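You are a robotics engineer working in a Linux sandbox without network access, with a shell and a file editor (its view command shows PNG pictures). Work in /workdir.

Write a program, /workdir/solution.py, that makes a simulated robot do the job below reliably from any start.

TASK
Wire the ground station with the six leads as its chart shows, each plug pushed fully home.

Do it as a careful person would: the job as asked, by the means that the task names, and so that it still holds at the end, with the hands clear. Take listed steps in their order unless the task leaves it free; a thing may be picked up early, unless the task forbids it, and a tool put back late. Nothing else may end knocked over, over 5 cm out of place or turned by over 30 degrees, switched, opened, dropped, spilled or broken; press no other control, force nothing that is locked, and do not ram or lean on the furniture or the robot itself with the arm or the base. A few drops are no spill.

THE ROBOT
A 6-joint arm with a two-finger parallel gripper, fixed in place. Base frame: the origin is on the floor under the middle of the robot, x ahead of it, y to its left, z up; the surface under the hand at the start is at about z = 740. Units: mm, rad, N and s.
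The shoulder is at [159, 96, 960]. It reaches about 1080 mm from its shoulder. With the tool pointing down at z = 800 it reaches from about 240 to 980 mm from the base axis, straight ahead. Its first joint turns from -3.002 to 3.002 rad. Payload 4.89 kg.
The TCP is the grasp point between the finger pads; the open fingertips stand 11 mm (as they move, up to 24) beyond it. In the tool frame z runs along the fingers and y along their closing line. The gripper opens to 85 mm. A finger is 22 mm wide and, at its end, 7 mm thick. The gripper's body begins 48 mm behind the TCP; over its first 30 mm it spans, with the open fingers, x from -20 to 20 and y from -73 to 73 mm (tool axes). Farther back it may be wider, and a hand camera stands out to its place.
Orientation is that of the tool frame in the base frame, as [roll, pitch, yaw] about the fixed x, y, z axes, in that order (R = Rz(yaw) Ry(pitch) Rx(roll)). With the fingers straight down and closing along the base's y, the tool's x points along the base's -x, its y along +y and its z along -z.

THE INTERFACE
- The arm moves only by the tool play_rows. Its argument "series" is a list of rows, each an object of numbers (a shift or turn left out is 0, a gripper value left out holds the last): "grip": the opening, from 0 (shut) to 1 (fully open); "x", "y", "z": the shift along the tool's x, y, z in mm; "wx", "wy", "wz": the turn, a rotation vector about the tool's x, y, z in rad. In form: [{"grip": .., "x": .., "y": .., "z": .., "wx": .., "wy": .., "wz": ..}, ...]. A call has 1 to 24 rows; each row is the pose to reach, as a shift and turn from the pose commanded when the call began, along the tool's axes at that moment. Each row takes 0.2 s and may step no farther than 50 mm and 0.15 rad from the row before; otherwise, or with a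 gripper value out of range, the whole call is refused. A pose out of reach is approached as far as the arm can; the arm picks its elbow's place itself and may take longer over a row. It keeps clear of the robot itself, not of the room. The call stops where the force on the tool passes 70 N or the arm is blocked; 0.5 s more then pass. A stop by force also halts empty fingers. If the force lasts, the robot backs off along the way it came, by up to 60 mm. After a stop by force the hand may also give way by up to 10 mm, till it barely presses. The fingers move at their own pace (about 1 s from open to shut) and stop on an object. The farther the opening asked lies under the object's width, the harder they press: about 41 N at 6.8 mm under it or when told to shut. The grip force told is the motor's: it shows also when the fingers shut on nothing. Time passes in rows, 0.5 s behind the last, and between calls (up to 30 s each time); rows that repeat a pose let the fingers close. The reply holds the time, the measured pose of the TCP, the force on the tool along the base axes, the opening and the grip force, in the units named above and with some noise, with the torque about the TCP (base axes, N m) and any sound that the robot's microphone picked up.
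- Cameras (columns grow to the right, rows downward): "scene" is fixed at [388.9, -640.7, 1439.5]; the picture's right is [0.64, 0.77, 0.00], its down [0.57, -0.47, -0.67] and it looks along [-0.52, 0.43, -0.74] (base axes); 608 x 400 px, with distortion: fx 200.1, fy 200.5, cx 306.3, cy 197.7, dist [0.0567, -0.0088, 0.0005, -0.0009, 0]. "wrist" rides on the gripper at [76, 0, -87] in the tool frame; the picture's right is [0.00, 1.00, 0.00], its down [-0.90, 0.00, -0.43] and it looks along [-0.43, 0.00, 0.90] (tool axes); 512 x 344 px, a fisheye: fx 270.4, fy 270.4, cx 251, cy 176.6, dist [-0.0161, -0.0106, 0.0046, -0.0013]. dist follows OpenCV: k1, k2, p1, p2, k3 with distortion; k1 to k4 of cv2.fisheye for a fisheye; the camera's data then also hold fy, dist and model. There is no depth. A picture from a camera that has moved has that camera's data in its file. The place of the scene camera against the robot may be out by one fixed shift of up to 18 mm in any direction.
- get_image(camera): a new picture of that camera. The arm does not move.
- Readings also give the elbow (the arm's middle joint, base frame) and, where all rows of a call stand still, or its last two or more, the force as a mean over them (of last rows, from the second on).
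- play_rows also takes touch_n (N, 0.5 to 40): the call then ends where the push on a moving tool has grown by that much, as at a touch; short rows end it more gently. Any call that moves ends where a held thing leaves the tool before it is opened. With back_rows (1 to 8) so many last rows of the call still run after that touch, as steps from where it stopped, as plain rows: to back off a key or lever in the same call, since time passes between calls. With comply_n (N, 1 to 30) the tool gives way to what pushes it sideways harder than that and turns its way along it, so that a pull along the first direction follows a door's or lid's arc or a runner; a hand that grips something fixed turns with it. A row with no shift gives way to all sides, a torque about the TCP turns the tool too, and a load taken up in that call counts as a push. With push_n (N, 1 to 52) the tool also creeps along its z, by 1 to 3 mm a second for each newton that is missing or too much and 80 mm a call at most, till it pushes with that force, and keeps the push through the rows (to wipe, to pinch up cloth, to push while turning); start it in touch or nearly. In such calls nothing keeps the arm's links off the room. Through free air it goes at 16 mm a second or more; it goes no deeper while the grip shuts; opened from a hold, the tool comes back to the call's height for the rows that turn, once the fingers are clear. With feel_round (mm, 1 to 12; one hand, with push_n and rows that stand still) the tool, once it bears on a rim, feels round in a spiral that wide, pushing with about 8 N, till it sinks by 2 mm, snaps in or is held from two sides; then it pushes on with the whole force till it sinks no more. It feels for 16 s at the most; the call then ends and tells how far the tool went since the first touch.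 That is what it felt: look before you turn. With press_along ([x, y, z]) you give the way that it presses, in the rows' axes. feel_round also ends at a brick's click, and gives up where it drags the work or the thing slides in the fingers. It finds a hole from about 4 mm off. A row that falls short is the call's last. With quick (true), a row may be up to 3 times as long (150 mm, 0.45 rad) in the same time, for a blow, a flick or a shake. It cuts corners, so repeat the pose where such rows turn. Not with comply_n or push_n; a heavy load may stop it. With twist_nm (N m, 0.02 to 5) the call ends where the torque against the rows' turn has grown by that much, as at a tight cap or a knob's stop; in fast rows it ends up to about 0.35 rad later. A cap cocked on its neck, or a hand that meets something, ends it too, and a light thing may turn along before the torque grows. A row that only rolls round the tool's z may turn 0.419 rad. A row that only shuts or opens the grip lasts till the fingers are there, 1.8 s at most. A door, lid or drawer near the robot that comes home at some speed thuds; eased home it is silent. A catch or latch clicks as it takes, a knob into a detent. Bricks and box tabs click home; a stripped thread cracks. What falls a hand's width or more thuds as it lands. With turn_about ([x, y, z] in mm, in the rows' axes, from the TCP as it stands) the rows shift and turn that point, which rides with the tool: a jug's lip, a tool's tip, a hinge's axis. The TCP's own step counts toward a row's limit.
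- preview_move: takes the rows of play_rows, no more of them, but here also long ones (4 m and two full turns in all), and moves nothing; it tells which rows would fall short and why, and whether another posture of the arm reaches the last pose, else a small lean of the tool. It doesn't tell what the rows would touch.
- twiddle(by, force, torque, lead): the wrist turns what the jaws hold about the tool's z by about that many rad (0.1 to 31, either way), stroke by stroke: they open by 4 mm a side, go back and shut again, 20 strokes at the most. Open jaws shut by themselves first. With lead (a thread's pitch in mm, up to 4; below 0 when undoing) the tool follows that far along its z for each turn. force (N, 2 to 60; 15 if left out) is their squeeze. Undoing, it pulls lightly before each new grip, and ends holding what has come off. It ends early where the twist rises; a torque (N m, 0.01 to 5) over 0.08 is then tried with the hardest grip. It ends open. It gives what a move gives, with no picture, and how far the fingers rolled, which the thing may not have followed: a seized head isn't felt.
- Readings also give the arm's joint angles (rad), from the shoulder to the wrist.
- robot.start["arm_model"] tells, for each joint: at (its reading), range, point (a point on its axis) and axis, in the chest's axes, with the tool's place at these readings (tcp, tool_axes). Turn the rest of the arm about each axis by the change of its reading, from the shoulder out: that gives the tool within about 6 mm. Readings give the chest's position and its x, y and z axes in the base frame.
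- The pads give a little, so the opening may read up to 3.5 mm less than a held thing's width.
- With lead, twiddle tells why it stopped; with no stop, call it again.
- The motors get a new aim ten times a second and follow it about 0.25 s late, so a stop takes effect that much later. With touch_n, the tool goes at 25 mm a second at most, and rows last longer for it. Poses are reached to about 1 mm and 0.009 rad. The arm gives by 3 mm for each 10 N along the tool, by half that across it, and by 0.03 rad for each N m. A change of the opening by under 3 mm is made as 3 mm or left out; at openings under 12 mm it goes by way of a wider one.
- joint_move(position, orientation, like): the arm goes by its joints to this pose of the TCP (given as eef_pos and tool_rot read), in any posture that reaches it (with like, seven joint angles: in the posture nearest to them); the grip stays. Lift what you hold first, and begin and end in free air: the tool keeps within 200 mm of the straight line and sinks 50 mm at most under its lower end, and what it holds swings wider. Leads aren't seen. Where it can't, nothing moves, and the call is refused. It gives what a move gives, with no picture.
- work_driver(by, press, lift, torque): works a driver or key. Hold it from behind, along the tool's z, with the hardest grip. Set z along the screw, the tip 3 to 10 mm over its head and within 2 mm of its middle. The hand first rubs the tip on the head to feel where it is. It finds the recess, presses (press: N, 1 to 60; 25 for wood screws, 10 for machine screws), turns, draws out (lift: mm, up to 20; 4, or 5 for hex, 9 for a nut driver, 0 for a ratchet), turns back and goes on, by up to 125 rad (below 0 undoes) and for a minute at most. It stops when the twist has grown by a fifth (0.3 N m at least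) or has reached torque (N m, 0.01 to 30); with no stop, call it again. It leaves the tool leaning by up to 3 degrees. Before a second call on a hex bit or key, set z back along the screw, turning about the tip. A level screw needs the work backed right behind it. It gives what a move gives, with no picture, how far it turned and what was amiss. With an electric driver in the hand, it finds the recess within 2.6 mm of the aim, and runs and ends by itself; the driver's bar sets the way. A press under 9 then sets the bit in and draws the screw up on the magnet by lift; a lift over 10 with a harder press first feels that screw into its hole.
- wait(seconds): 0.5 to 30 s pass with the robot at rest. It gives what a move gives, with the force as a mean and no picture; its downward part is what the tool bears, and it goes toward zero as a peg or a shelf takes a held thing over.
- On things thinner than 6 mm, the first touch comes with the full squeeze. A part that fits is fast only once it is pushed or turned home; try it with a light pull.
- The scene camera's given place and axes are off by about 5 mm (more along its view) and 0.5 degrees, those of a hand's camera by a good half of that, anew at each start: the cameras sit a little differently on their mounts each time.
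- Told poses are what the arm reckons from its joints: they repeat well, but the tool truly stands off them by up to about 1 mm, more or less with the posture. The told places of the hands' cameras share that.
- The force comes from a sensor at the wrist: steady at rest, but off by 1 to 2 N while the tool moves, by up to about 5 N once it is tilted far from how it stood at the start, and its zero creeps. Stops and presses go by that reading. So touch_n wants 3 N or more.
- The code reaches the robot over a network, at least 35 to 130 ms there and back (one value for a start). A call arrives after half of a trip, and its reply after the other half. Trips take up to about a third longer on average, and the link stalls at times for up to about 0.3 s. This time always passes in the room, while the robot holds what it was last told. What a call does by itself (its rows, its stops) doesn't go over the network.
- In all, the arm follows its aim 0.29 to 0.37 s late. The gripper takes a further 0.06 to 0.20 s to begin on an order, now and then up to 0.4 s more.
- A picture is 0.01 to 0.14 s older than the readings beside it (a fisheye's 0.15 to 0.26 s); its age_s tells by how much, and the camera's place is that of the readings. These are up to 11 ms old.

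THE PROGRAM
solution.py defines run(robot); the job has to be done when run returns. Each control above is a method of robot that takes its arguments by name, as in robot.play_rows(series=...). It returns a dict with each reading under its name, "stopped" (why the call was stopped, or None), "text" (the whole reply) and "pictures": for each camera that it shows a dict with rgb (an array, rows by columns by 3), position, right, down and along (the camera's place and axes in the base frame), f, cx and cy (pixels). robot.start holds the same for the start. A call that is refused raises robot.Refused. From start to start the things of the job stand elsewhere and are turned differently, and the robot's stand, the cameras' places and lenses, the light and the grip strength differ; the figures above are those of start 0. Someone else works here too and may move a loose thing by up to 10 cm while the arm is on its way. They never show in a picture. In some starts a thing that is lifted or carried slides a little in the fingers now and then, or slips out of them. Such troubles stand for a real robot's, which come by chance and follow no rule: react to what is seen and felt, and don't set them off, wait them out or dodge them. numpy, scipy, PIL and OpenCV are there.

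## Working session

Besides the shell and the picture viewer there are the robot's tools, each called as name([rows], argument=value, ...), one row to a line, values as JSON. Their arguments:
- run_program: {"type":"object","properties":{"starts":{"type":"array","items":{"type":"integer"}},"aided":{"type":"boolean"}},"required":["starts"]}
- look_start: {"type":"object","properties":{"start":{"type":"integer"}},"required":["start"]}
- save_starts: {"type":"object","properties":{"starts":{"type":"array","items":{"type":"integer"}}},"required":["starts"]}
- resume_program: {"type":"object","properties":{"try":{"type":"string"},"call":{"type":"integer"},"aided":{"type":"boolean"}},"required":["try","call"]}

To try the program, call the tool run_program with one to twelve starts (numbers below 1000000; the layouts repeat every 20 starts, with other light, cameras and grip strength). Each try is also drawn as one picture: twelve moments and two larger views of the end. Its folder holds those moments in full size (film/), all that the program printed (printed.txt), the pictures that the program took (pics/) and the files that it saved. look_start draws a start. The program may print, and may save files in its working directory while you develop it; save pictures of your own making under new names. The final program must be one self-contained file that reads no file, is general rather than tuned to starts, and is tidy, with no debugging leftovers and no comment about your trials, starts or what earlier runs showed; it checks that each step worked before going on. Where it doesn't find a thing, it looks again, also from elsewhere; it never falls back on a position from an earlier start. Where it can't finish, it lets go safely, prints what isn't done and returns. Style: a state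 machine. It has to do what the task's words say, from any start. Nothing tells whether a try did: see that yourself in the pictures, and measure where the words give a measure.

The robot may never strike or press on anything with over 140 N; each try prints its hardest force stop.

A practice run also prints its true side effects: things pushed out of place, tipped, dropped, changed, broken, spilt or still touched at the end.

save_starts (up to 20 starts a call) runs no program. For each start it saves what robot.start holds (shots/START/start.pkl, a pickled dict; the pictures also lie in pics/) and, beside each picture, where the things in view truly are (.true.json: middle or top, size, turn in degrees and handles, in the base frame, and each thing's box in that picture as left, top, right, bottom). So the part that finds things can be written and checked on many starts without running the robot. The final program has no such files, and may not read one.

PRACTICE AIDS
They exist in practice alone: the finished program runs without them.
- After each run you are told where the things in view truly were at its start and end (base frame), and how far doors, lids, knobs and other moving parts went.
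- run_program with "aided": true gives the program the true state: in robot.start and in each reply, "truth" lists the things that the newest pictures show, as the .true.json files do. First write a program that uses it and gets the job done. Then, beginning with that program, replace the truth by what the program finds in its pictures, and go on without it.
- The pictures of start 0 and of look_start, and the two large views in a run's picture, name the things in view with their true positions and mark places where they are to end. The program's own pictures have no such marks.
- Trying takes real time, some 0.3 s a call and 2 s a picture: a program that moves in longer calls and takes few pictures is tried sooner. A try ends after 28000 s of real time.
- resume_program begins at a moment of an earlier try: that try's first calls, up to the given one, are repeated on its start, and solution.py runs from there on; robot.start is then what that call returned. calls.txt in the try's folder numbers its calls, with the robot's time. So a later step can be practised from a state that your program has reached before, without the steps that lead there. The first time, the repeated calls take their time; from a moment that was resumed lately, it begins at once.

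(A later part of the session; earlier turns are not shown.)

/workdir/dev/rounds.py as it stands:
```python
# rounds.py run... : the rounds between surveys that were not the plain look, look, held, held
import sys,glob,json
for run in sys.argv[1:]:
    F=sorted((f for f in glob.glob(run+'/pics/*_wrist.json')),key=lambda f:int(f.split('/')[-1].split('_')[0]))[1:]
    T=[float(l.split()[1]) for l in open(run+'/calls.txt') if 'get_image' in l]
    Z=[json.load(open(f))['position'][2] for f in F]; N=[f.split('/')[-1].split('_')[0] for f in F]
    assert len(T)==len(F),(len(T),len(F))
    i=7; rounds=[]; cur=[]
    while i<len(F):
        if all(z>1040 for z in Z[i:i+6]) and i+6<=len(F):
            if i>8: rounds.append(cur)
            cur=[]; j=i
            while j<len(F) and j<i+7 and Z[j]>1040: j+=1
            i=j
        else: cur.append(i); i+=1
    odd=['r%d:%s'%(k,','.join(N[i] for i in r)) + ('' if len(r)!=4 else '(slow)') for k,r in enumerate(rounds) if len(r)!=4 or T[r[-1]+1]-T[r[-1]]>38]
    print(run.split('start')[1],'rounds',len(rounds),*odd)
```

run_program(starts=[511,512,513,514,515,516,517,518,519,123460,777786,864215])

```text
start 511: the program ran to its end; ended at 1017 s after 702 calls; force stops 0; side effects: none; picture: runs/056_start511/film.png
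truly, at the start (base frame, mm): power lead middle [623.0, -151.0, 743.0]; power plug middle [730.0, -197.0, 746.0], turned 59.0 degrees; power plug middle [704.0, -232.0, 746.0], turned 54.0 degrees; power lead middle [362.0, -367.0, 743.0]; power plug middle [471.0, -405.0, 746.0], turned 63.0 degrees; power plug middle [454.0, -434.0, 746.0], turned 62.0 degrees; power lead middle [349.0, -341.0, 745.0]; power plug middle [391.0, -448.0, 746.0], turned 6.0 degrees; power plug middle [349.0, -458.0, 746.0], turned 13.0 degrees; video lead middle [445.0, -336.0, 744.0]; video plug middle [565.0, -348.0, 746.0], turned 76.0 degrees; video plug middle [549.0, -386.0, 746.0], turned 73.0 degrees; video lead middle [184.0, -489.0, 743.0]; video plug middle [301.0, -499.0, 746.0], turned 74.0 degrees; video plug middle [289.0, -542.0, 746.0], turned 74.0 degrees; data lead middle [550.0, -192.0, 742.0]
truly, at the end (base frame, mm): power lead middle [647.0, -451.0, 857.0]; power plug middle [713.0, -324.0, 797.0], turned 45.0 degrees; power plug middle [526.0, -511.0, 797.0], turned -134.0 degrees; power lead middle [581.0, -549.0, 813.0]; power plug middle [569.0, -468.0, 797.0], turned 45.0 degrees; power plug middle [502.0, -535.0, 797.0], turned -135.0 degrees; power lead middle [502.0, -607.0, 842.0]; power plug middle [397.0, -639.0, 797.0], turned -134.0 degrees; power plug middle [478.0, -559.0, 797.0], turned -135.0 degrees; video lead middle [652.0, -385.0, 805.0]; video plug middle [687.0, -349.0, 794.0], turned -46.0 degrees; video plug middle [617.0, -420.0, 795.0], turned -135.0 degrees; video lead middle [544.0, -563.0, 849.0]; video plug middle [592.0, -444.0, 795.0], turned -45.0 degrees; video plug middle [427.0, -610.0, 794.0], turned -135.0 degrees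; data lead middle [717.0, -381.0, 823.0]
All six leads are plugged in.

start 512: the program ran to its end; ended at 992 s after 698 calls; force stops 0; side effects: none; picture: runs/056_start512/film.png
truly, at the start (base frame, mm): power lead middle [544.0, -136.0, 743.0]; power plug middle [650.0, -185.0, 746.0], turned 54.0 degrees; power plug middle [624.0, -221.0, 746.0], turned 54.0 degrees; power lead middle [280.0, -361.0, 743.0]; power plug middle [394.0, -377.0, 746.0], turned 71.0 degrees; power plug middle [380.0, -419.0, 746.0], turned 71.0 degrees; power lead middle [245.0, -432.0, 743.0]; power plug middle [357.0, -464.0, 746.0], turned 63.0 degrees; power plug middle [336.0, -503.0, 746.0], turned 63.0 degrees; video lead middle [407.0, -235.0, 745.0]; video plug middle [473.0, -333.0, 746.0], turned 23.0 degrees; video plug middle [432.0, -350.0, 746.0], turned 25.0 degrees; video lead middle [175.0, -511.0, 743.0]; video plug middle [284.0, -557.0, 746.0], turned 56.0 degrees; video plug middle [259.0, -594.0, 746.0], turned 56.0 degrees; data lead middle [454.0, -260.0, 743.0]
truly, at the end (base frame, mm): power lead middle [562.0, -432.0, 869.0]; power plug middle [642.0, -324.0, 797.0], turned 45.0 degrees; power plug middle [455.0, -511.0, 797.0], turned -135.0 degrees; power lead middle [514.0, -547.0, 817.0]; power plug middle [498.0, -468.0, 797.0], turned 45.0 degrees; power plug middle [431.0, -535.0, 797.0], turned -134.0 degrees; power lead middle [419.0, -639.0, 851.0]; power plug middle [407.0, -559.0, 797.0], turned -6.0 degrees; power plug middle [327.0, -639.0, 797.0], turned -135.0 degrees; video lead middle [629.0, -382.0, 824.0]; video plug middle [546.0, -420.0, 794.0], turned -134.0 degrees; video plug middle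 [616.0, -349.0, 795.0], turned -136.0 degrees; video lead middle [437.0, -550.0, 839.0]; video plug middle [356.0, -610.0, 794.0], turned -135.0 degrees; video plug middle [522.0, -444.0, 795.0], turned 135.0 degrees; data lead middle [647.0, -381.0, 824.0]
All six leads are plugged in.

start 513: the program ran to its end; ended at 1128 s after 737 calls; force stops 0; side effects: none; picture: runs/056_start513/film.png
truly, at the start (base frame, mm): power lead middle [572.0, -222.0, 743.0]; power plug middle [688.0, -222.0, 746.0], turned 79.0 degrees; power plug middle [680.0, -265.0, 746.0], turned 79.0 degrees; power lead middle [477.0, -397.0, 743.0]; power plug middle [576.0, -457.0, 746.0], turned 48.0 degrees; power plug middle [546.0, -490.0, 746.0], turned 48.0 degrees; power lead middle [395.0, -477.0, 743.0]; power plug middle [490.0, -542.0, 746.0], turned 45.0 degrees; power plug middle [459.0, -573.0, 746.0], turned 45.0 degrees; video lead middle [544.0, -343.0, 743.0]; video plug middle [646.0, -402.0, 746.0], turned 49.0 degrees; video plug middle [617.0, -435.0, 746.0], turned 49.0 degrees; video lead middle [298.0, -509.0, 743.0]; video plug middle [392.0, -580.0, 746.0], turned 42.0 degrees; video plug middle [359.0, -610.0, 746.0], turned 42.0 degrees; data lead middle [496.0, -270.0, 742.0]
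truly, at the end (base frame, mm): power lead middle [718.0, -521.0, 853.0]; power plug middle [783.0, -395.0, 797.0], turned 45.0 degrees; power plug middle [597.0, -581.0, 797.0], turned -134.0 degrees; power lead middle [653.0, -618.0, 813.0]; power plug middle [639.0, -539.0, 797.0], turned 45.0 degrees; power plug middle [573.0, -605.0, 797.0], turned -135.0 degrees; power lead middle [563.0, -695.0, 841.0]; power plug middle [549.0, -630.0, 797.0], turned -44.0 degrees; power plug middle [468.0, -710.0, 797.0], turned -135.0 degrees; video lead middle [767.0, -492.0, 814.0]; video plug middle [758.0, -420.0, 794.0], turned -44.0 degrees; video plug middle [687.0, -491.0, 794.0], turned -134.0 degrees; video lead middle [616.0, -637.0, 833.0]; video plug middle [663.0, -515.0, 795.0], turned 135.0 degrees; data lead middle [788.0, -453.0, 829.0]; data plug middle [834.0, -343.0, 797.0], turned -136.0 degrees
All six leads are plugged in.

start 514: the program ran to its end; ended at 1165 s after 773 calls; force stops 0; side effects: none; picture: runs/056_start514/film.png
truly, at the start (base frame, mm): power lead middle [444.0, -124.0, 743.0]; power plug middle [551.0, -169.0, 746.0], turned 56.0 degrees; power plug middle [526.0, -206.0, 746.0], turned 56.0 degrees; power lead middle [274.0, -334.0, 745.0]; power plug middle [341.0, -421.0, 746.0], turned 21.0 degrees; power plug middle [306.0, -450.0, 746.0], turned 26.0 degrees; power lead middle [180.0, -413.0, 743.0]; power plug middle [267.0, -489.0, 746.0], turned 38.0 degrees; power plug middle [233.0, -516.0, 746.0], turned 38.0 degrees; video lead middle [290.0, -300.0, 743.0]; video plug middle [407.0, -319.0, 746.0], turned 69.0 degrees; video plug middle [392.0, -360.0, 746.0], turned 70.0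 degrees; video lead middle [117.0, -480.0, 743.0]; video plug middle [171.0, -585.0, 746.0], turned 16.0 degrees; video plug middle [129.0, -598.0, 746.0], turned 16.0 degrees; data lead middle [389.0, -190.0, 742.0]
truly, at the end (base frame, mm): power lead middle [482.0, -423.0, 868.0]; power plug middle [571.0, -324.0, 797.0], turned 45.0 degrees; power plug middle [385.0, -511.0, 797.0], turned -135.0 degrees; power lead middle [441.0, -552.0, 820.0]; power plug middle [427.0, -468.0, 797.0], turned 19.0 degrees; power plug middle [361.0, -535.0, 797.0], turned -135.0 degrees; power lead middle [342.0, -645.0, 847.0]; power plug middle [336.0, -558.0, 797.0], turned -44.0 degrees; power plug middle [256.0, -639.0, 797.0], turned -135.0 degrees; video lead middle [374.0, -549.0, 839.0]; video plug middle [451.0, -444.0, 795.0], turned -134.0 degrees; video plug middle [286.0, -610.0, 795.0], turned 45.0 degrees; video lead middle [561.0, -374.0, 847.0]; video plug middle [475.0, -420.0, 795.0], turned -135.0 degrees; video plug middle [546.0, -349.0, 795.0], turned -135.0 degrees; data lead middle [601.0, -384.0, 844.0]
All six leads are plugged in.

start 515: the program ran to its end; ended at 1043 s after 725 calls; force stops 0; side effects: none; picture: runs/056_start515/film.png
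truly, at the start (base frame, mm): power lead middle [450.0, -179.0, 742.0]; power plug middle [538.0, -255.0, 746.0], turned 38.0 degrees; power plug middle [503.0, -282.0, 746.0], turned 38.0 degrees; power lead middle [254.0, -401.0, 742.0]; power plug middle [360.0, -448.0, 746.0], turned 55.0 degrees; power plug middle [334.0, -484.0, 746.0], turned 55.0 degrees; power lead middle [255.0, -505.0, 743.0]; power plug middle [352.0, -569.0, 746.0], turned 46.0 degrees; power plug middle [322.0, -600.0, 746.0], turned 46.0 degrees; video lead middle [364.0, -403.0, 743.0]; video plug middle [474.0, -447.0, 746.0], turned 57.0 degrees; video plug middle [450.0, -484.0, 746.0], turned 57.0 degrees; video lead middle [162.0, -522.0, 743.0]; video plug middle [229.0, -620.0, 746.0], turned 24.0 degrees; video plug middle [188.0, -637.0, 746.0], turned 24.0 degrees; data lead middle [434.0, -297.0, 742.0]
truly, at the end (base frame, mm): power lead middle [540.0, -549.0, 860.0]; power plug middle [607.0, -430.0, 797.0], turned -45.0 degrees; power plug middle [420.0, -617.0, 797.0], turned -135.0 degrees; power lead middle [487.0, -626.0, 829.0]; power plug middle [462.0, -574.0, 797.0], turned 46.0 degrees; power plug middle [396.0, -641.0, 797.0], turned -135.0 degrees; power lead middle [377.0, -723.0, 821.0]; power plug middle [372.0, -665.0, 797.0], turned -45.0 degrees; power plug middle [291.0, -745.0, 797.0], turned -135.0 degrees; video lead middle [588.0, -511.0, 810.0]; video plug middle [581.0, -455.0, 795.0], turned 45.0 degrees; video plug middle [511.0, -526.0, 794.0], turned -135.0 degrees; video lead middle [441.0, -671.0, 850.0]; video plug middle [321.0, -715.0, 795.0], turned -135.0 degrees; video plug middle [486.0, -550.0, 795.0], turned -135.0 degrees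; data lead middle [609.0, -487.0, 818.0]
All six leads are plugged in.

start 516: the program ran to its end; ended at 1128 s after 763 calls; force stops 0; side effects: none; picture: runs/056_start516/film.png
truly, at the start (base frame, mm): power lead middle [559.0, -60.0, 742.0]; power plug middle [639.0, -144.0, 746.0], turned 32.0 degrees; power plug middle [601.0, -168.0, 746.0], turned 32.0 degrees; power lead middle [412.0, -375.0, 743.0]; power plug middle [512.0, -435.0, 746.0], turned 48.0 degrees; power plug middle [482.0, -468.0, 746.0], turned 48.0 degrees; power lead middle [259.0, -434.0, 743.0]; power plug middle [374.0, -446.0, 746.0], turned 73.0 degrees; power plug middle [361.0, -488.0, 746.0], turned 73.0 degrees; video lead middle [501.0, -269.0, 743.0]; video plug middle [590.0, -347.0, 746.0], turned 38.0 degrees; video plug middle [555.0, -375.0, 746.0], turned 38.0 degrees; video lead middle [258.0, -524.0, 743.0]; video plug middle [349.0, -600.0, 746.0], turned 40.0 degrees; video plug middle [315.0, -628.0, 746.0], turned 40.0 degrees; data lead middle [526.0, -192.0, 742.0]
truly, at the end (base frame, mm): power lead middle [609.0, -412.0, 820.0]; power plug middle [713.0, -324.0, 797.0], turned -47.0 degrees; power plug middle [526.0, -511.0, 797.0], turned -134.0 degrees; power lead middle [585.0, -549.0, 819.0]; power plug middle [569.0, -468.0, 797.0], turned 44.0 degrees; power plug middle [502.0, -535.0, 797.0], turned -135.0 degrees; power lead middle [486.0, -621.0, 820.0]; power plug middle [478.0, -559.0, 797.0], turned -45.0 degrees; power plug middle [397.0, -639.0, 797.0], turned -135.0 degrees; video lead middle [705.0, -374.0, 838.0]; video plug middle [617.0, -420.0, 795.0], turned -135.0 degrees; video plug middle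 [687.0, -349.0, 795.0], turned -135.0 degrees; video lead middle [549.0, -567.0, 845.0]; video plug middle [427.0, -609.0, 795.0], turned -135.0 degrees; video plug middle [592.0, -444.0, 795.0], turned -135.0 degrees; data lead middle [732.0, -365.0, 826.0]
All six leads are plugged in.

start 517: the program ran to its end; ended at 1101 s after 756 calls; force stops 0; side effects: none; picture: runs/056_start517/film.png
truly, at the start (base frame, mm): power lead middle [539.0, -219.0, 742.0]; power plug middle [622.0, -299.0, 746.0], turned 35.0 degrees; power plug middle [586.0, -324.0, 746.0], turned 35.0 degrees; power lead middle [369.0, -482.0, 743.0]; power plug middle [466.0, -546.0, 746.0], turned 45.0 degrees; power plug middle [435.0, -578.0, 746.0], turned 45.0 degrees; power lead middle [262.0, -574.0, 743.0]; power plug middle [372.0, -613.0, 746.0], turned 60.0 degrees; power plug middle [349.0, -651.0, 746.0], turned 60.0 degrees; video lead middle [496.0, -371.0, 743.0]; video plug middle [546.0, -482.0, 746.0], turned 14.0 degrees; video plug middle [500.0, -485.0, 746.0], turned 16.0 degrees; video lead middle [270.0, -638.0, 743.0]; video plug middle [339.0, -734.0, 746.0], turned 25.0 degrees; video plug middle [299.0, -753.0, 746.0], turned 25.0 degrees; data lead middle [534.0, -350.0, 743.0]
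truly, at the end (base frame, mm): power lead middle [611.0, -564.0, 822.0]; power plug middle [713.0, -465.0, 797.0], turned -46.0 degrees; power plug middle [526.0, -652.0, 797.0], turned -135.0 degrees; power lead middle [578.0, -689.0, 808.0]; power plug middle [569.0, -609.0, 797.0], turned 45.0 degrees; power plug middle [502.0, -676.0, 797.0], turned -135.0 degrees; power lead middle [497.0, -755.0, 825.0]; power plug middle [478.0, -700.0, 797.0], turned 45.0 degrees; power plug middle [398.0, -781.0, 797.0], turned -135.0 degrees; video lead middle [700.0, -568.0, 849.0]; video plug middle [617.0, -561.0, 794.0], turned 45.0 degrees; video plug middle [687.0, -490.0, 795.0], turned 135.0 degrees; video lead middle [540.0, -710.0, 833.0]; video plug middle [592.0, -585.0, 795.0], turned 135.0 degrees; data lead middle [707.0, -517.0, 856.0]; data plug middle [642.0, -536.0, 797.0], turned -135.0 degrees
All six leads are plugged in.

start 518: the program ran to its end; ended at 1027 s after 765 calls; force stops 0; side effects: none; picture: runs/056_start518/film.png
truly, at the start (base frame, mm): power lead middle [476.0, -165.0, 743.0]; power plug middle [592.0, -172.0, 746.0], turned 75.0 degrees; power plug middle [581.0, -214.0, 746.0], turned 75.0 degrees; power lead middle [309.0, -367.0, 743.0]; power plug middle [410.0, -414.0, 746.0], turned 63.0 degrees; power plug middle [390.0, -454.0, 746.0], turned 63.0 degrees; power lead middle [202.0, -389.0, 743.0]; power plug middle [315.0, -413.0, 746.0], turned 68.0 degrees; power plug middle [299.0, -453.0, 746.0], turned 66.0 degrees; video lead middle [377.0, -322.0, 743.0]; video plug middle [486.0, -370.0, 746.0], turned 55.0 degrees; video plug middle [461.0, -406.0, 746.0], turned 55.0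 degrees; video lead middle [150.0, -384.0, 744.0]; video plug middle [217.0, -480.0, 746.0], turned 28.0 degrees; video plug middle [177.0, -499.0, 746.0], turned 24.0 degrees; data lead middle [408.0, -261.0, 742.0]
truly, at the end (base frame, mm): power lead middle [561.0, -431.0, 868.0]; power plug middle [642.0, -324.0, 797.0], turned 45.0 degrees; power plug middle [455.0, -511.0, 797.0], turned -135.0 degrees; power lead middle [509.0, -547.0, 810.0]; power plug middle [498.0, -468.0, 797.0], turned 45.0 degrees; power plug middle [431.0, -535.0, 797.0], turned -134.0 degrees; power lead middle [415.0, -647.0, 851.0]; power plug middle [408.0, -559.0, 797.0], turned -45.0 degrees; power plug middle [327.0, -640.0, 797.0], turned -135.0 degrees; video lead middle [626.0, -424.0, 827.0]; video plug middle [546.0, -420.0, 795.0], turned -135.0 degrees; video plug middle [616.0, -349.0, 795.0], turned -135.0 degrees; video lead middle [436.0, -550.0, 834.0]; video plug middle [356.0, -610.0, 795.0], turned -135.0 degrees; video plug middle [522.0, -444.0, 795.0], turned 45.0 degrees; data lead middle [643.0, -378.0, 812.0]
All six leads are plugged in.

start 519: the program ran to its end; ended at 1161 s after 775 calls; force stops 0; side effects: none; picture: runs/056_start519/film.png
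truly, at the start (base frame, mm): power lead middle [644.0, -102.0, 742.0]; power plug middle [684.0, -210.0, 746.0], turned 9.0 degrees; power plug middle [641.0, -217.0, 746.0], turned 9.0 degrees; power lead middle [393.0, -372.0, 743.0]; power plug middle [502.0, -410.0, 746.0], turned 60.0 degrees; power plug middle [480.0, -448.0, 746.0], turned 60.0 degrees; power lead middle [358.0, -444.0, 743.0]; power plug middle [449.0, -515.0, 746.0], turned 41.0 degrees; power plug middle [416.0, -544.0, 746.0], turned 41.0 degrees; video lead middle [564.0, -278.0, 746.0]; video plug middle [600.0, -389.0, 746.0], turned 7.0 degrees; video plug middle [556.0, -395.0, 746.0], turned 7.0 degrees; video lead middle [332.0, -527.0, 743.0]; video plug middle [403.0, -621.0, 746.0], turned 26.0 degrees; video plug middle [363.0, -641.0, 746.0], turned 26.0 degrees; data lead middle [476.0, -260.0, 742.0]
truly, at the end (base frame, mm): power lead middle [657.0, -469.0, 835.0]; power plug middle [562.0, -546.0, 797.0], turned -135.0 degrees; power plug middle [748.0, -359.0, 797.0], turned -135.0 degrees; power lead middle [616.0, -585.0, 814.0]; power plug middle [604.0, -503.0, 797.0], turned 44.0 degrees; power plug middle [538.0, -570.0, 797.0], turned -135.0 degrees; power lead middle [532.0, -643.0, 860.0]; power plug middle [433.0, -675.0, 797.0], turned -135.0 degrees; power plug middle [514.0, -594.0, 797.0], turned -135.0 degrees; video lead middle [540.0, -586.0, 838.0]; video plug middle [462.0, -645.0, 795.0], turned -131.0 degrees; video plug middle [628.0, -480.0, 795.0], turned 136.0 degrees; video lead middle [720.0, -424.0, 837.0]; video plug middle [652.0, -455.0, 795.0], turned -135.0 degrees; video plug middle [723.0, -385.0, 795.0], turned 135.0 degrees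; data lead middle [757.0, -394.0, 827.0]
All six leads are plugged in.

start 123460: the program ran to its end; ended at 1070 s after 732 calls; force stops 0; side effects: none; picture: runs/056_start123460/film.png
truly, at the start (base frame, mm): power lead middle [472.0, -187.0, 743.0]; power plug middle [583.0, -222.0, 746.0], turned 62.0 degrees; power plug middle [562.0, -261.0, 746.0], turned 62.0 degrees; power lead middle [273.0, -443.0, 743.0]; power plug middle [382.0, -473.0, 746.0], turned 70.0 degrees; power plug middle [367.0, -515.0, 746.0], turned 70.0 degrees; power lead middle [175.0, -444.0, 743.0]; power plug middle [284.0, -483.0, 746.0], turned 59.0 degrees; power plug middle [262.0, -521.0, 746.0], turned 59.0 degrees; video lead middle [349.0, -299.0, 743.0]; video plug middle [433.0, -381.0, 746.0], turned 35.0 degrees; video plug middle [397.0, -407.0, 746.0], turned 35.0 degrees; video lead middle [102.0, -528.0, 743.0]; video plug middle [207.0, -581.0, 746.0], turned 53.0 degrees; video plug middle [181.0, -616.0, 746.0], turned 53.0 degrees; data lead middle [425.0, -258.0, 742.0]
truly, at the end (base frame, mm): power lead middle [518.0, -457.0, 869.0]; power plug middle [607.0, -359.0, 797.0], turned 45.0 degrees; power plug middle [421.0, -547.0, 797.0], turned -135.0 degrees; power lead middle [438.0, -593.0, 807.0]; power plug middle [462.0, -503.0, 797.0], turned -105.0 degrees; power plug middle [396.0, -570.0, 797.0], turned -135.0 degrees; power lead middle [378.0, -681.0, 849.0]; power plug middle [372.0, -594.0, 797.0], turned -44.0 degrees; power plug middle [291.0, -675.0, 797.0], turned -134.0 degrees; video lead middle [592.0, -412.0, 838.0]; video plug middle [581.0, -384.0, 795.0], turned 45.0 degrees; video plug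 middle [511.0, -455.0, 794.0], turned -135.0 degrees; video lead middle [408.0, -587.0, 846.0]; video plug middle [321.0, -645.0, 795.0], turned -135.0 degrees; video plug middle [486.0, -479.0, 795.0], turned 46.0 degrees; data lead middle [610.0, -414.0, 820.0]
All six leads are plugged in.

start 777786: the program ran to its end; ended at 1112 s after 736 calls; force stops 0; side effects: none; picture: runs/056_start777786/film.png
truly, at the start (base frame, mm): power lead middle [630.0, -160.0, 743.0]; power plug middle [730.0, -218.0, 746.0], turned 49.0 degrees; power plug middle [702.0, -251.0, 746.0], turned 49.0 degrees; power lead middle [412.0, -429.0, 743.0]; power plug middle [527.0, -446.0, 746.0], turned 71.0 degrees; power plug middle [513.0, -488.0, 746.0], turned 70.0 degrees; power lead middle [388.0, -448.0, 745.0]; power plug middle [474.0, -525.0, 746.0], turned 40.0 degrees; power plug middle [439.0, -552.0, 746.0], turned 38.0 degrees; video lead middle [505.0, -278.0, 744.0]; video plug middle [597.0, -353.0, 746.0], turned 41.0 degrees; video plug middle [563.0, -380.0, 746.0], turned 39.0 degrees; video lead middle [274.0, -476.0, 743.0]; video plug middle [364.0, -553.0, 746.0], turned 39.0 degrees; video plug middle [330.0, -580.0, 746.0], turned 39.0 degrees; data lead middle [519.0, -216.0, 743.0]
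truly, at the end (base frame, mm): power lead middle [622.0, -584.0, 832.0]; power plug middle [604.0, -503.0, 797.0], turned 45.0 degrees; power plug middle [537.0, -570.0, 797.0], turned -135.0 degrees; power lead middle [664.0, -463.0, 870.0]; power plug middle [561.0, -545.0, 797.0], turned 40.0 degrees; power plug middle [748.0, -359.0, 797.0], turned -135.0 degrees; power lead middle [530.0, -644.0, 817.0]; power plug middle [513.0, -593.0, 797.0], turned 46.0 degrees; power plug middle [433.0, -675.0, 797.0], turned -135.0 degrees; video lead middle [738.0, -412.0, 826.0]; video plug middle [652.0, -455.0, 795.0], turned -134.0 degrees; video plug middle [722.0, -384.0, 795.0], turned -135.0 degrees; video lead middle [542.0, -582.0, 834.0]; video plug middle [462.0, -645.0, 795.0], turned -135.0 degrees; video plug middle [628.0, -479.0, 795.0], turned 45.0 degrees; data lead middle [754.0, -417.0, 829.0]
All six leads are plugged in.

start 864215: the program ran to its end; ended at 1076 s after 745 calls; force stops 0; side effects: none; picture: runs/056_start864215/film.png
truly, at the start (base frame, mm): power lead middle [450.0, -179.0, 742.0]; power plug middle [538.0, -255.0, 746.0], turned 38.0 degrees; power plug middle [503.0, -282.0, 746.0], turned 38.0 degrees; power lead middle [253.0, -401.0, 742.0]; power plug middle [360.0, -448.0, 746.0], turned 55.0 degrees; power plug middle [334.0, -484.0, 746.0], turned 55.0 degrees; power lead middle [255.0, -505.0, 743.0]; power plug middle [352.0, -569.0, 746.0], turned 46.0 degrees; power plug middle [322.0, -600.0, 746.0], turned 46.0 degrees; video lead middle [364.0, -403.0, 743.0]; video plug middle [474.0, -447.0, 746.0], turned 57.0 degrees; video plug middle [450.0, -484.0, 746.0], turned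 57.0 degrees; video lead middle [161.0, -522.0, 743.0]; video plug middle [228.0, -620.0, 746.0], turned 24.0 degrees; video plug middle [188.0, -638.0, 746.0], turned 24.0 degrees; data lead middle [434.0, -297.0, 742.0]
truly, at the end (base frame, mm): power lead middle [539.0, -548.0, 861.0]; power plug middle [606.0, -430.0, 797.0], turned -45.0 degrees; power plug middle [420.0, -617.0, 797.0], turned -134.0 degrees; power lead middle [487.0, -627.0, 832.0]; power plug middle [462.0, -574.0, 797.0], turned 45.0 degrees; power plug middle [396.0, -641.0, 797.0], turned -135.0 degrees; power lead middle [379.0, -729.0, 829.0]; power plug middle [372.0, -665.0, 797.0], turned -44.0 degrees; power plug middle [291.0, -745.0, 797.0], turned -135.0 degrees; video lead middle [584.0, -523.0, 811.0]; video plug middle [581.0, -456.0, 794.0], turned 45.0 degrees; video plug middle [510.0, -526.0, 795.0], turned -135.0 degrees; video lead middle [442.0, -671.0, 849.0]; video plug middle [321.0, -716.0, 795.0], turned -134.0 degrees; video plug middle [486.0, -550.0, 795.0], turned -135.0 degrees; data lead middle [602.0, -479.0, 805.0]
All six leads are plugged in.
```

```bash
cd /workdir && python3 dev/rounds.py runs/056_* ; python3 dev/endcheck.py runs/056_*
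```

```text
123460 rounds 12 r4:307,310,317,325,337
511 rounds 12
512 rounds 12
513 rounds 12 r0:061,064,072,082(slow)
514 rounds 13 r1:127,131,138,143(slow) r10:676,679
515 rounds 12
516 rounds 13 r0:060,063,071 r8:522,525,532,536,544 r12:760,763,769,773(slow)
517 rounds 13 r2:186,189,196,204(slow) r10:662,665
518 rounds 12 r6:425,428,434,442(slow)
519 rounds 14 r10:651,654 r11:680,683
777786 rounds 12 r8:543,546,552,560(slow)
864215 rounds 13 r1:127,130
```

View /workdir/view/a.png

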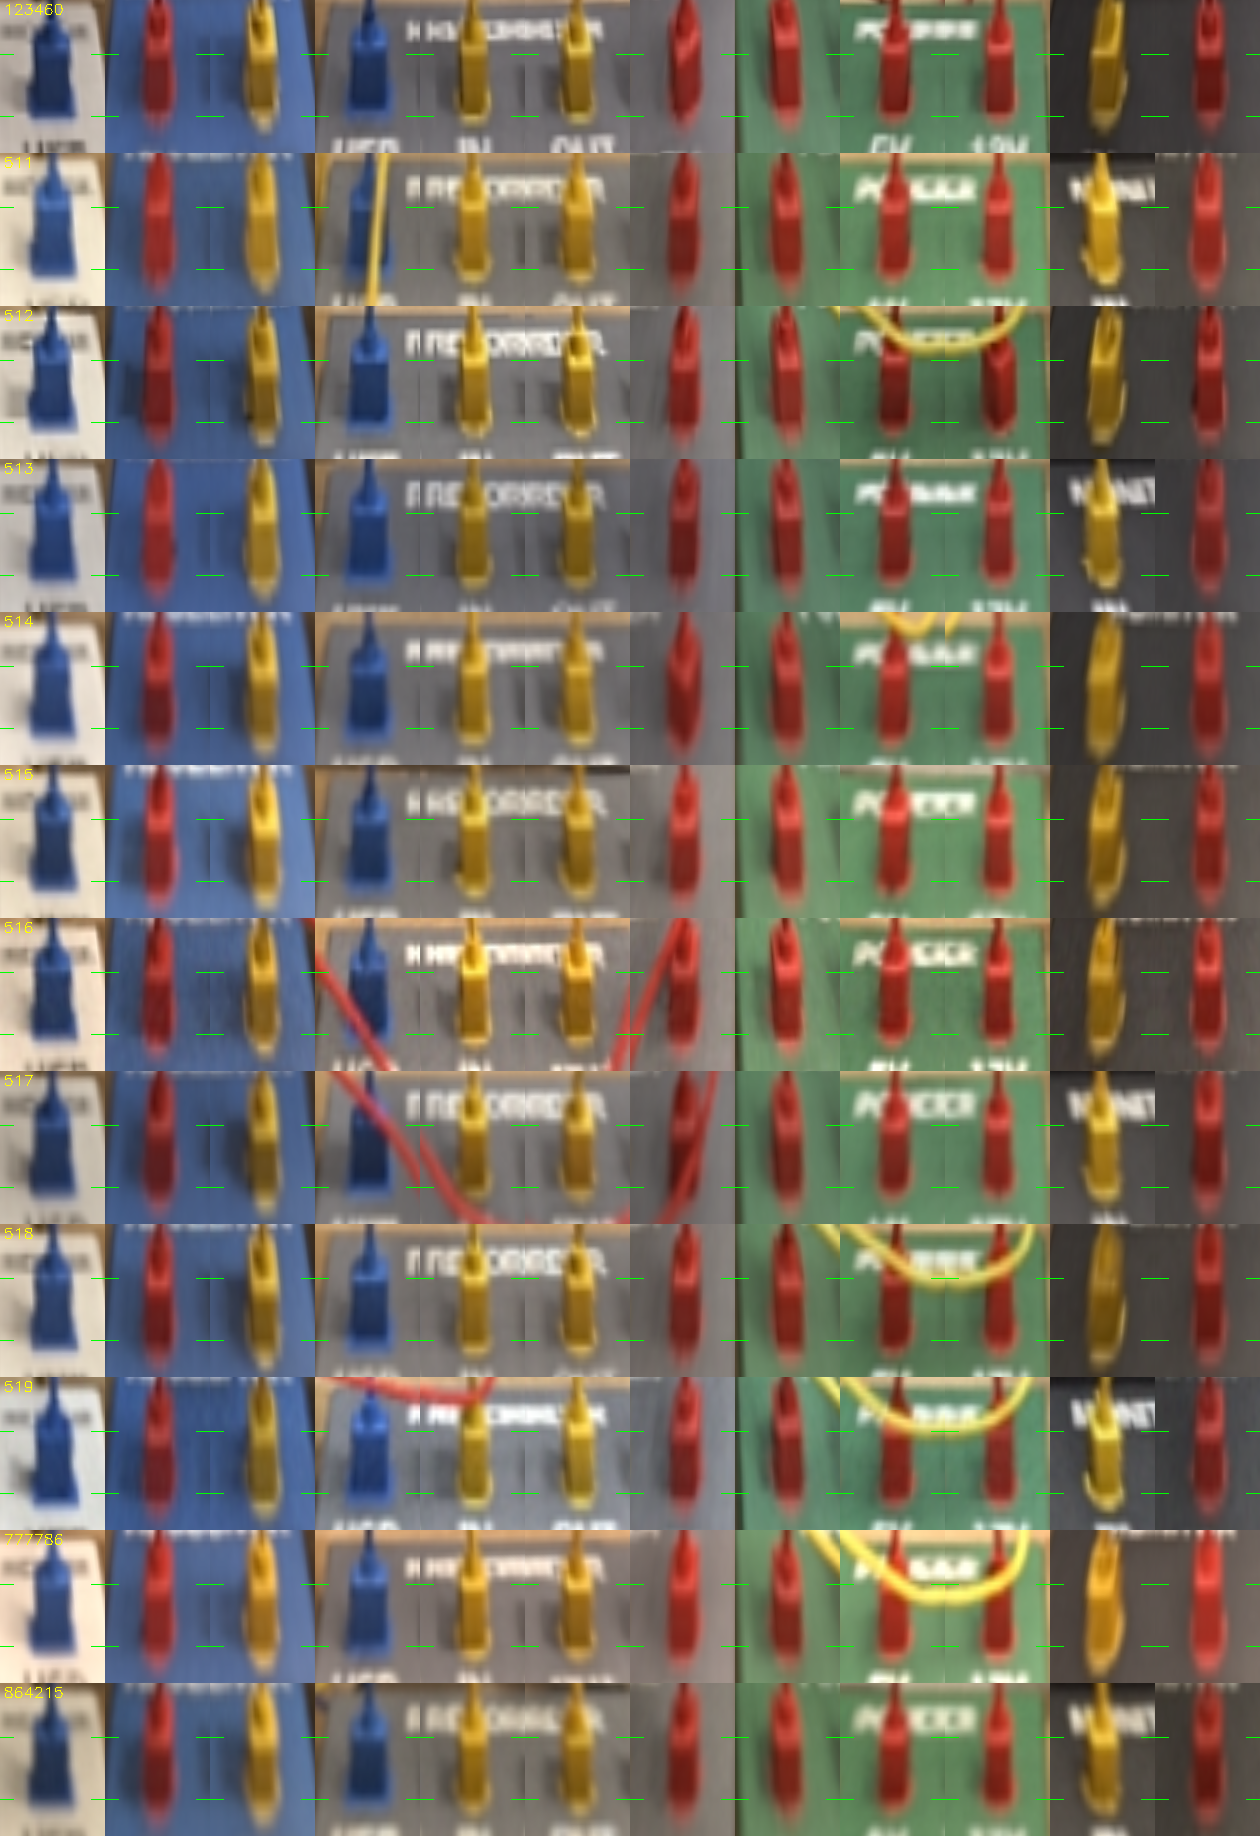

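```bash
cd /workdir && python3 - <<'E'
import cv2,numpy as np
S=[('123460',['317','325','337']),('516',['532','536','544']),('516',['063','071']),('514',['676','679']),('517',['662','665']),('519',['651','683']),('864215',['127','130'])]
ims=[]
for s,N in S:
    for n in N:
        im=cv2.imread(f'runs/056_start{s}/pics/{n}_wrist.png'); im=cv2.resize(im,None,fx=.8,fy=.8,interpolation=cv2.INTER_AREA); cv2.putText(im,s+' '+n,(3,20),0,0.6,(0,255,255),2); ims.append(im)
while len(ims)%4: ims.append(ims[0]*0)
cv2.imwrite('view/b.png',np.vstack([np.hstack(ims[i:i+4]) for i in range(0,len(ims),4)]))
import glob,json
for s,pics in (('514',679),('517',665),('519',654),('519',683),('864215',130),('516',71),('516',536),('123460',325)):
    run='runs/056_start'+s
    L=[l.split() for l in open(run+'/calls.txt')]
    F=sorted((f for f in glob.glob(run+'/pics/*_wrist.json')),key=lambda f:int(f.split('/')[-1].split('_')[0]))[1:]
    G=[i for i,l in enumerate(L) if l[3]=='get_image']
    k=[int(f.split('/')[-1].split('_')[0]) for f in F].index(pics)
    print(s,pics,[(l[0],l[1],l[3][:4]) for l in L[G[k]:G[k+1]+1]][:14])
E
```

```text
514 679 [('626', '955.6', 'get_'), ('627', '964.4', 'play'), ('628', '966.8', 'play'), ('629', '968.0', 'play'), ('630', '969.7', 'play'), ('631', '971.5', 'play'), ('632', '971.5', 'prev'), ('633', '973.7', 'play'), ('634', '975.9', 'play'), ('635', '977.0', 'play'), ('636', '978.4', 'play'), ('637', '980.1', 'play'), ('638', '980.2', 'prev'), ('639', '985.0', 'play')]
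517 665 [('612', '896.4', 'get_'), ('613', '900.2', 'play'), ('614', '902.5', 'play'), ('615', '903.6', 'play'), ('616', '905.4', 'play'), ('617', '907.1', 'play'), ('618', '907.2', 'prev'), ('619', '909.3', 'play'), ('620', '911.5', 'play'), ('621', '912.6', 'play'), ('622', '914.2', 'play'), ('623', '915.9', 'play'), ('624', '916.0', 'prev'), ('625', '919.5', 'play')]
519 654 [('604', '894.1', 'get_'), ('605', '900.3', 'prev'), ('606', '904.3', 'play'), ('607', '904.4', 'get_')]
519 683 [('632', '951.9', 'get_'), ('633', '956.8', 'prev'), ('634', '960.5', 'play'), ('635', '960.6', 'get_')]
864215 130 [('109', '158.1', 'get_'), ('110', '162.7', 'play'), ('111', '165.0', 'play'), ('112', '166.0', 'play'), ('113', '167.5', 'play'), ('114', '169.2', 'play'), ('115', '169.3', 'prev'), ('116', '173.9', 'play'), ('117', '178.6', 'play'), ('118', '180.5', 'play'), ('119', '182.5', 'play'), ('120', '183.6', 'play'), ('121', '184.9', 'play'), ('122', '186.6', 'play')]
516 71 [('59', '85.3', 'get_'), ('60', '85.5', 'prev'), ('61', '87.2', 'play'), ('62', '89.4', 'play'), ('63', '91.2', 'play'), ('64', '91.2', 'prev'), ('65', '96.1', 'play'), ('66', '97.7', 'play'), ('67', '97.8', 'get_')]
516 536 [('488', '733.4', 'get_'), ('489', '734.8', 'play'), ('490', '735.9', 'play'), ('491', '737.1', 'play'), ('492', '738.2', 'play'), ('493', '739.4', 'play'), ('494', '740.8', 'play'), ('495', '742.3', 'play'), ('496', '742.4', 'get_')]
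123460 325 [('288', '438.9', 'get_'), ('289', '440.2', 'play'), ('290', '441.4', 'play'), ('291', '442.5', 'play'), ('292', '443.6', 'play'), ('293', '444.7', 'play'), ('294', '445.8', 'play'), ('295', '447.0', 'play'), ('296', '448.1', 'play'), ('297', '449.2', 'play'), ('298', '450.5', 'play'), ('299', '452.4', 'play'), ('300', '452.6', 'get_')]
```

View /workdir/view/b.png

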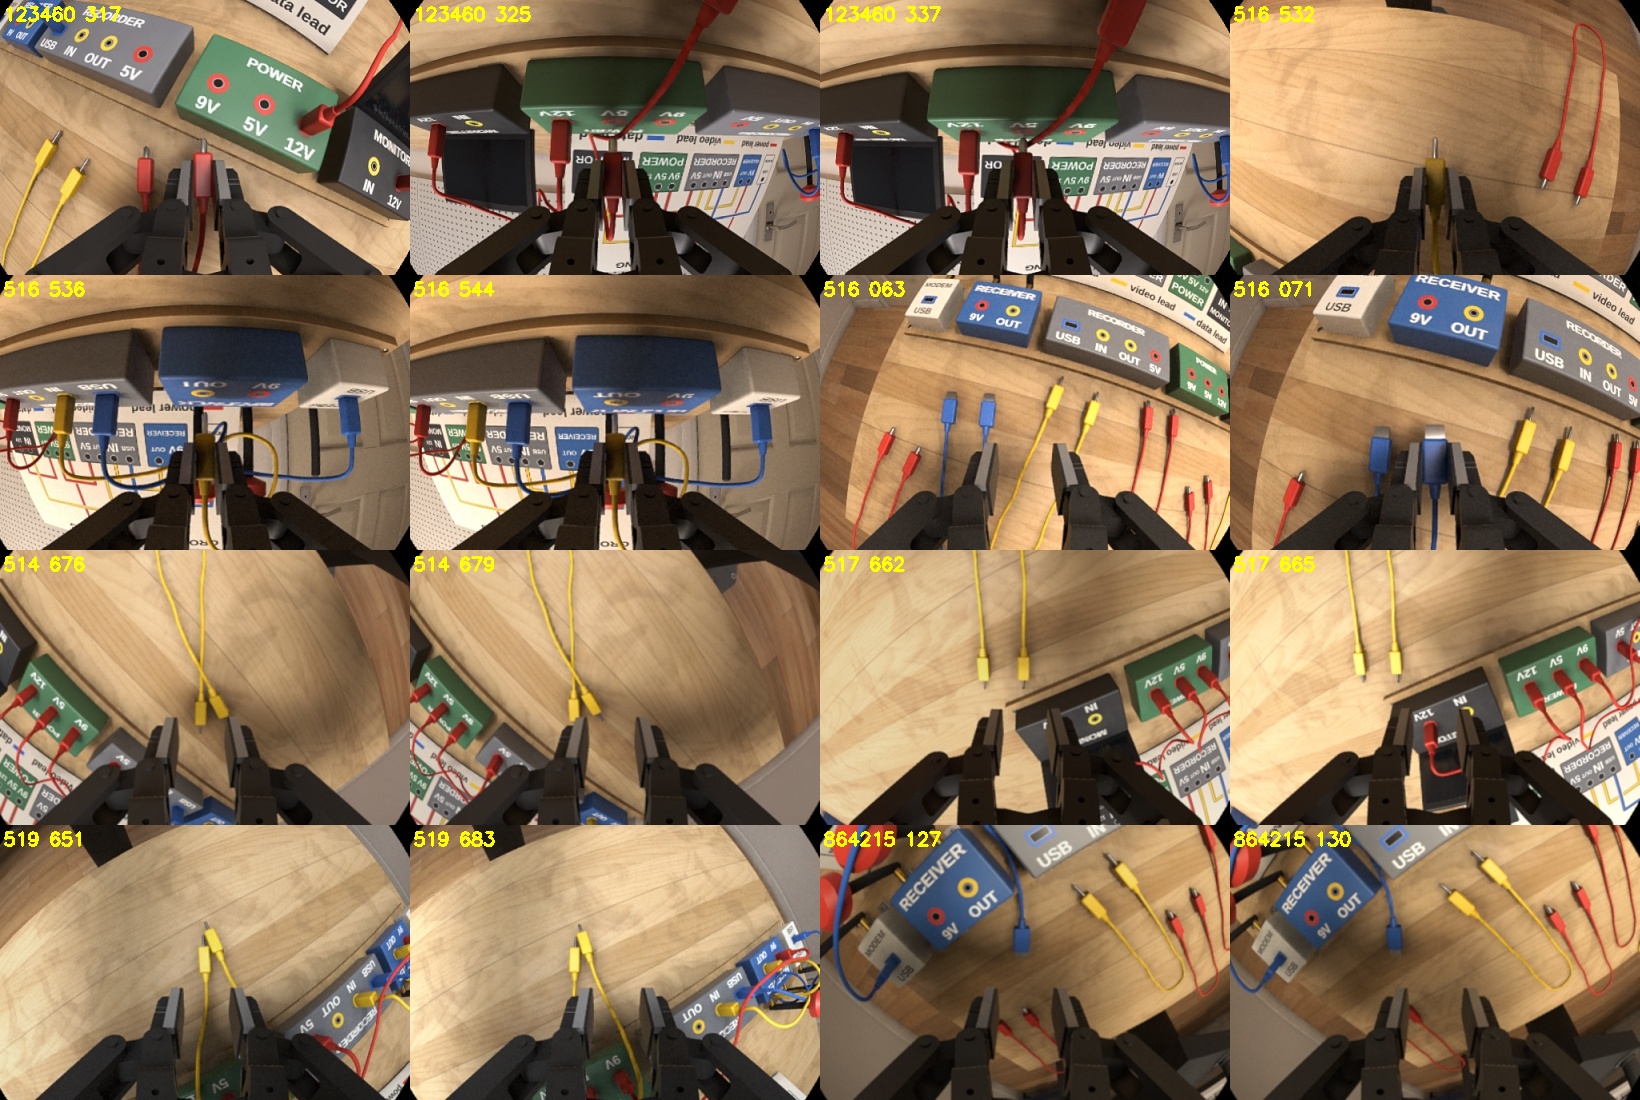

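```bash
cd /workdir && python3 - <<'E'
import glob
for run,pics in (('runs/049_start500',136),):
    L=[l.split() for l in open(run+'/calls.txt')]
    F=sorted((f for f in glob.glob(run+'/pics/*_wrist.json')),key=lambda f:int(f.split('/')[-1].split('_')[0]))[1:]
    G=[i for i,l in enumerate(L) if l[3]=='get_image']
    k=[int(f.split('/')[-1].split('_')[0]) for f in F].index(pics)
    print(pics,[(l[0],l[1],l[3][:4]) for l in L[G[k]:G[k+1]+1]][:14])
E
cat > solution.py <<'E'
def run(robot):
    print(robot.start['stopped'], '|', robot.start['gripper_width'], robot.start['eef_pos'], robot.start.get('heard'))
E
```

```text
136 [('115', '172.9', 'get_'), ('116', '173.1', 'prev'), ('117', '175.5', 'play'), ('118', '177.4', 'play'), ('119', '179.2', 'play'), ('120', '179.2', 'prev'), ('121', '182.4', 'play'), ('122', '182.4', 'get_')]
```

resume_program(try="056_start516", call=61)

```text
start 516: the program ran to its end; ended at 87 s after 0 calls; force stops 0; side effects: none; picture: runs/057_start516/film.png
truly, at the start (base frame, mm): power lead middle [559.0, -60.0, 742.0]; power plug middle [639.0, -144.0, 746.0], turned 32.0 degrees; power plug middle [601.0, -168.0, 746.0], turned 32.0 degrees; power lead middle [412.0, -375.0, 743.0]; power plug middle [512.0, -435.0, 746.0], turned 48.0 degrees; power plug middle [482.0, -468.0, 746.0], turned 48.0 degrees; power lead middle [259.0, -434.0, 743.0]; power plug middle [374.0, -446.0, 746.0], turned 73.0 degrees; power plug middle [361.0, -488.0, 746.0], turned 73.0 degrees; video lead middle [501.0, -269.0, 743.0]; video plug middle [590.0, -347.0, 746.0], turned 38.0 degrees; video plug middle [555.0, -375.0, 746.0], turned 38.0 degrees; video lead middle [258.0, -524.0, 743.0]; video plug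 middle [349.0, -600.0, 746.0], turned 40.0 degrees; video plug middle [315.0, -628.0, 746.0], turned 40.0 degrees; data lead middle [526.0, -192.0, 742.0]
truly, at the end (base frame, mm): power lead middle [559.0, -60.0, 742.0]; power plug middle [639.0, -144.0, 746.0], turned 32.0 degrees; power plug middle [601.0, -168.0, 746.0], turned 32.0 degrees; power lead middle [412.0, -375.0, 743.0]; power plug middle [512.0, -435.0, 746.0], turned 48.0 degrees; power plug middle [482.0, -468.0, 746.0], turned 48.0 degrees; power lead middle [259.0, -434.0, 743.0]; power plug middle [374.0, -446.0, 746.0], turned 73.0 degrees; power plug middle [361.0, -488.0, 746.0], turned 73.0 degrees; video lead middle [501.0, -269.0, 743.0]; video plug middle [590.0, -347.0, 746.0], turned 38.0 degrees; video plug middle [555.0, -375.0, 746.0], turned 38.0 degrees; video lead middle [258.0, -524.0, 743.0]; video plug middle [349.0, -600.0, 746.0], turned 40.0 degrees; video plug middle [315.0, -628.0, 746.0], turned 40.0 degrees; data lead middle [522.0, -212.0, 743.0]
stopped in row 6: the held thing left the tool; the commanded pose is now the measured one | 0.0 [591.2, -259.1, 936.4] thud
```

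resume_program(try="049_start500", call=117)

```text
start 500: the program ran to its end; ended at 176 s after 0 calls; force stops 0; side effects: none; picture: runs/058_start500/film.png
truly, at the start (base frame, mm): power lead middle [472.0, -188.0, 743.0]; power plug middle [583.0, -222.0, 746.0], turned 62.0 degrees; power plug middle [562.0, -261.0, 746.0], turned 62.0 degrees; power lead middle [273.0, -443.0, 743.0]; power plug middle [382.0, -473.0, 746.0], turned 70.0 degrees; power plug middle [367.0, -515.0, 746.0], turned 70.0 degrees; power lead middle [175.0, -444.0, 743.0]; power plug middle [284.0, -483.0, 746.0], turned 59.0 degrees; power plug middle [262.0, -521.0, 746.0], turned 59.0 degrees; video lead middle [349.0, -299.0, 743.0]; video plug middle [433.0, -381.0, 746.0], turned 35.0 degrees; video plug middle [397.0, -407.0, 746.0], turned 35.0 degrees; video lead middle [101.0, -528.0, 743.0]; video plug middle [207.0, -581.0, 746.0], turned 53.0 degrees; video plug middle [180.0, -616.0, 746.0], turned 53.0 degrees; data lead middle [424.0, -258.0, 742.0]
truly, at the end (base frame, mm): power lead middle [472.0, -188.0, 743.0]; power plug middle [583.0, -222.0, 746.0], turned 62.0 degrees; power plug middle [562.0, -261.0, 746.0], turned 62.0 degrees; power lead middle [273.0, -443.0, 743.0]; power plug middle [382.0, -473.0, 746.0], turned 70.0 degrees; power plug middle [367.0, -515.0, 746.0], turned 70.0 degrees; power lead middle [175.0, -444.0, 743.0]; power plug middle [284.0, -483.0, 746.0], turned 59.0 degrees; power plug middle [262.0, -521.0, 746.0], turned 59.0 degrees; video lead middle [349.0, -299.0, 743.0]; video plug middle [433.0, -381.0, 746.0], turned 35.0 degrees; video plug middle [397.0, -407.0, 746.0], turned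 35.0 degrees; video lead middle [101.0, -528.0, 743.0]; video plug middle [207.0, -581.0, 746.0], turned 53.0 degrees; video plug middle [180.0, -616.0, 746.0], turned 53.0 degrees; data lead middle [600.0, -384.0, 790.0]
stopped in row 9: the held thing left the tool; the commanded pose is now the measured one | 0.0 [483.5, -313.6, 838.0] None
```

```bash
cd /workdir && cp old/final_5.py solution.py && md5sum solution.py
```

```text
e12949f00019eb858d3f85b018dcdf86  solution.py
```

```bash
cd /workdir && md5sum solution.py old/final_5.py runs/049_start510/solution.py runs/056_start864215/solution.py && python3 -m py_compile solution.py && python3 dev/lint.py; echo "--- imports"; grep -n "^import\|^from" solution.py; echo "--- file access / aids / leftovers"; grep -nE "[^_.]open\(|pickle|truth|DEV|imwrite|imread|np\.(load|save)|sleep" solution.py; echo "--- prints"; grep -n "print(" solution.py; echo "--- comments"; grep -nE "#" solution.py | cut -c1-150; echo "--- printed by the 24 tries"; cat runs/049_*/printed.txt runs/056_*/printed.txt | sort | uniq -c
```

```text
e12949f00019eb858d3f85b018dcdf86  solution.py
e12949f00019eb858d3f85b018dcdf86  old/final_5.py
e12949f00019eb858d3f85b018dcdf86  runs/049_start510/solution.py
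e12949f00019eb858d3f85b018dcdf86  runs/056_start864215/solution.py
undefined set()
[]
--- imports
7:import functools
8:import itertools
9:import math
10:from dataclasses import dataclass, replace
12:import cv2
13:import numpy as np
14:from scipy import ndimage
15:from scipy.optimize import least_squares
16:from scipy.spatial.transform import Rotation
--- file access / aids / leftovers
--- prints
1610:        print("Not plugged in: " + ", ".join(missing) if missing else "All six leads are plugged in.")
--- comments
21:# The station as it is built: each socket's place along the row and the lead it takes.
36:# The chart, in working order: the data lead needs the most room, and the long links arch over others.
45:UNITS = [  # from y, to y, colour
54:TABLE_Z = 740.0  # in the base frame, roughly
58:# A plug, from its shoulder: the pin ahead of it, the body and the strain relief behind it.
63:CORD_LENGTH = 368.0  # between the two strain reliefs
68:CAMERA_AIM = np.array([-0.33, 0.0, 0.944])  # the middle of the view above the fingers
72:# ---------------------------------------------------------------- geometry
155:# ---------------------------------------------------------------- camera
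194:# ---------------------------------------------------------------- arm
349:        def tighter(pose):  # high up, the upper arm leans back toward the robot's body
383:# ---------------------------------------------------------------- finding the station
385:CALIBRATION = [  # where along the row to look, the tool's tilts to try, its roll, the camera's distance
458:    # Only a picture with the wrist rolled tells a shift of the camera from a shift of the station.
459:    # Its rings may lie far from where they are first expected, so it joins after a first fit.
476:# ---------------------------------------------------------------- finding the plugs
478:# A plug's shaded sides show less colour, so it looks this much higher than it is.
480:FLAT = np.eye(6)[[0, 1, 5]]  # the shifts and the turn that keep a plug on the table
490:    stacked: bool = False  # whether it lies right on top of another plug
549:        # The edge of a green thing looks yellow against the wood.
552:        # In glare, yellow pales to a cream that is brighter than the wood round it, or burns out.
758:        plug.match -= 0.2 * covered(views, kind, pin)  # a true plug has bare metal there
795:# ---------------------------------------------------------------- following a cord
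838:# ---------------------------------------------------------------- planning
840:FIXTURES = [  # boxes (low corner, high corner) that the hand keeps out of
841:    ((-900, -1500, -100), (900, 900, 0)),                                  # table
842:    ((-38, -572, 0), (52, 38, 7)),                                         # board
843:    ((UNIT_FRONT, UNITS[-1][0], 0), (UNIT_BACK, UNITS[0][1], SOCKET_Z)),   # units
844:    ((40, -128, 0), (78, 10, 120)),                                        # aerials
845:    ((35, -560, 0), (72, -438, 118)),                                      # screen
846:    ((80, -540, 0), (400, 10, 100)),                                       # chart
849:    ((330, -1500, 0), (900, 900, 900)),                                    # wall
851:PICK_GAPS, RELEASE_GAP = (16.0, 8.0), 9.0  # how much wider than the plug the fingers open
852:TRAVEL_Z = 280.0  # above the loops of the leads
853:HANG_Z = 560.0    # a lead that is held this high hangs free, and any that lay across it has slid off
854:TRAIL = 40.0      # its free plug comes down this far to the side of the hand
899:    landing: np.ndarray = None  # where the lead's free plug comes to lie
900:    others: list = None         # the plugs of the other leads
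936:    corner = tool @ [-side * FINGER_HALF, 0, FINGER_END]  # the fingertips' lowest
1165:# ---------------------------------------------------------------- the job
1167:TRIES = 24  # for each link
1168:STOPS = 12  # blocked moves in all
1170:LEAP = 3.2  # a plug that snaps in leaps at least this far, unless a cord lies under its shoulder
1174:        (32, 0, -0.5), (32, 0, 14), (0, 0, 14)]  # the pin's way over a socket: x, y and height
1185:        self.plugged = {}       # for each socket that has its plug, the plan that brought it there
1186:        self.rises = {}         # how high each of those plugs last seemed to stand
1187:        self.offsets = []       # how far from the aim the seats were felt to be
1189:        self.doubts = 0         # rounds since a plug last went in
1190:        self.stuck = 0          # of those, the rounds since a lead was last laid out anew
1191:        self.attempts = []      # the places of the plugs that were tried in vain
1192:        self.in_work = None     # the link whose lead was last handled
1193:        self.before = []        # where the other leads' plugs lay when that lead was taken
1194:        self.expected = None    # where its free plug should lie
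1206:    # ---- finding things
1346:    # ---- taking a plug
1374:            grasp.slack = 5.2  # the fingers may find it across its corners
1451:        self.stuck -= 0.6  # a plug that is laid better is some headway
1463:    # ---- plugging in
1505:                if entered:  # a pin that is found far off is aslant, and the hand pulls it upright
1553:    # ---- recovering
--- printed by the 24 tries
     24 All six leads are plugged in.
```

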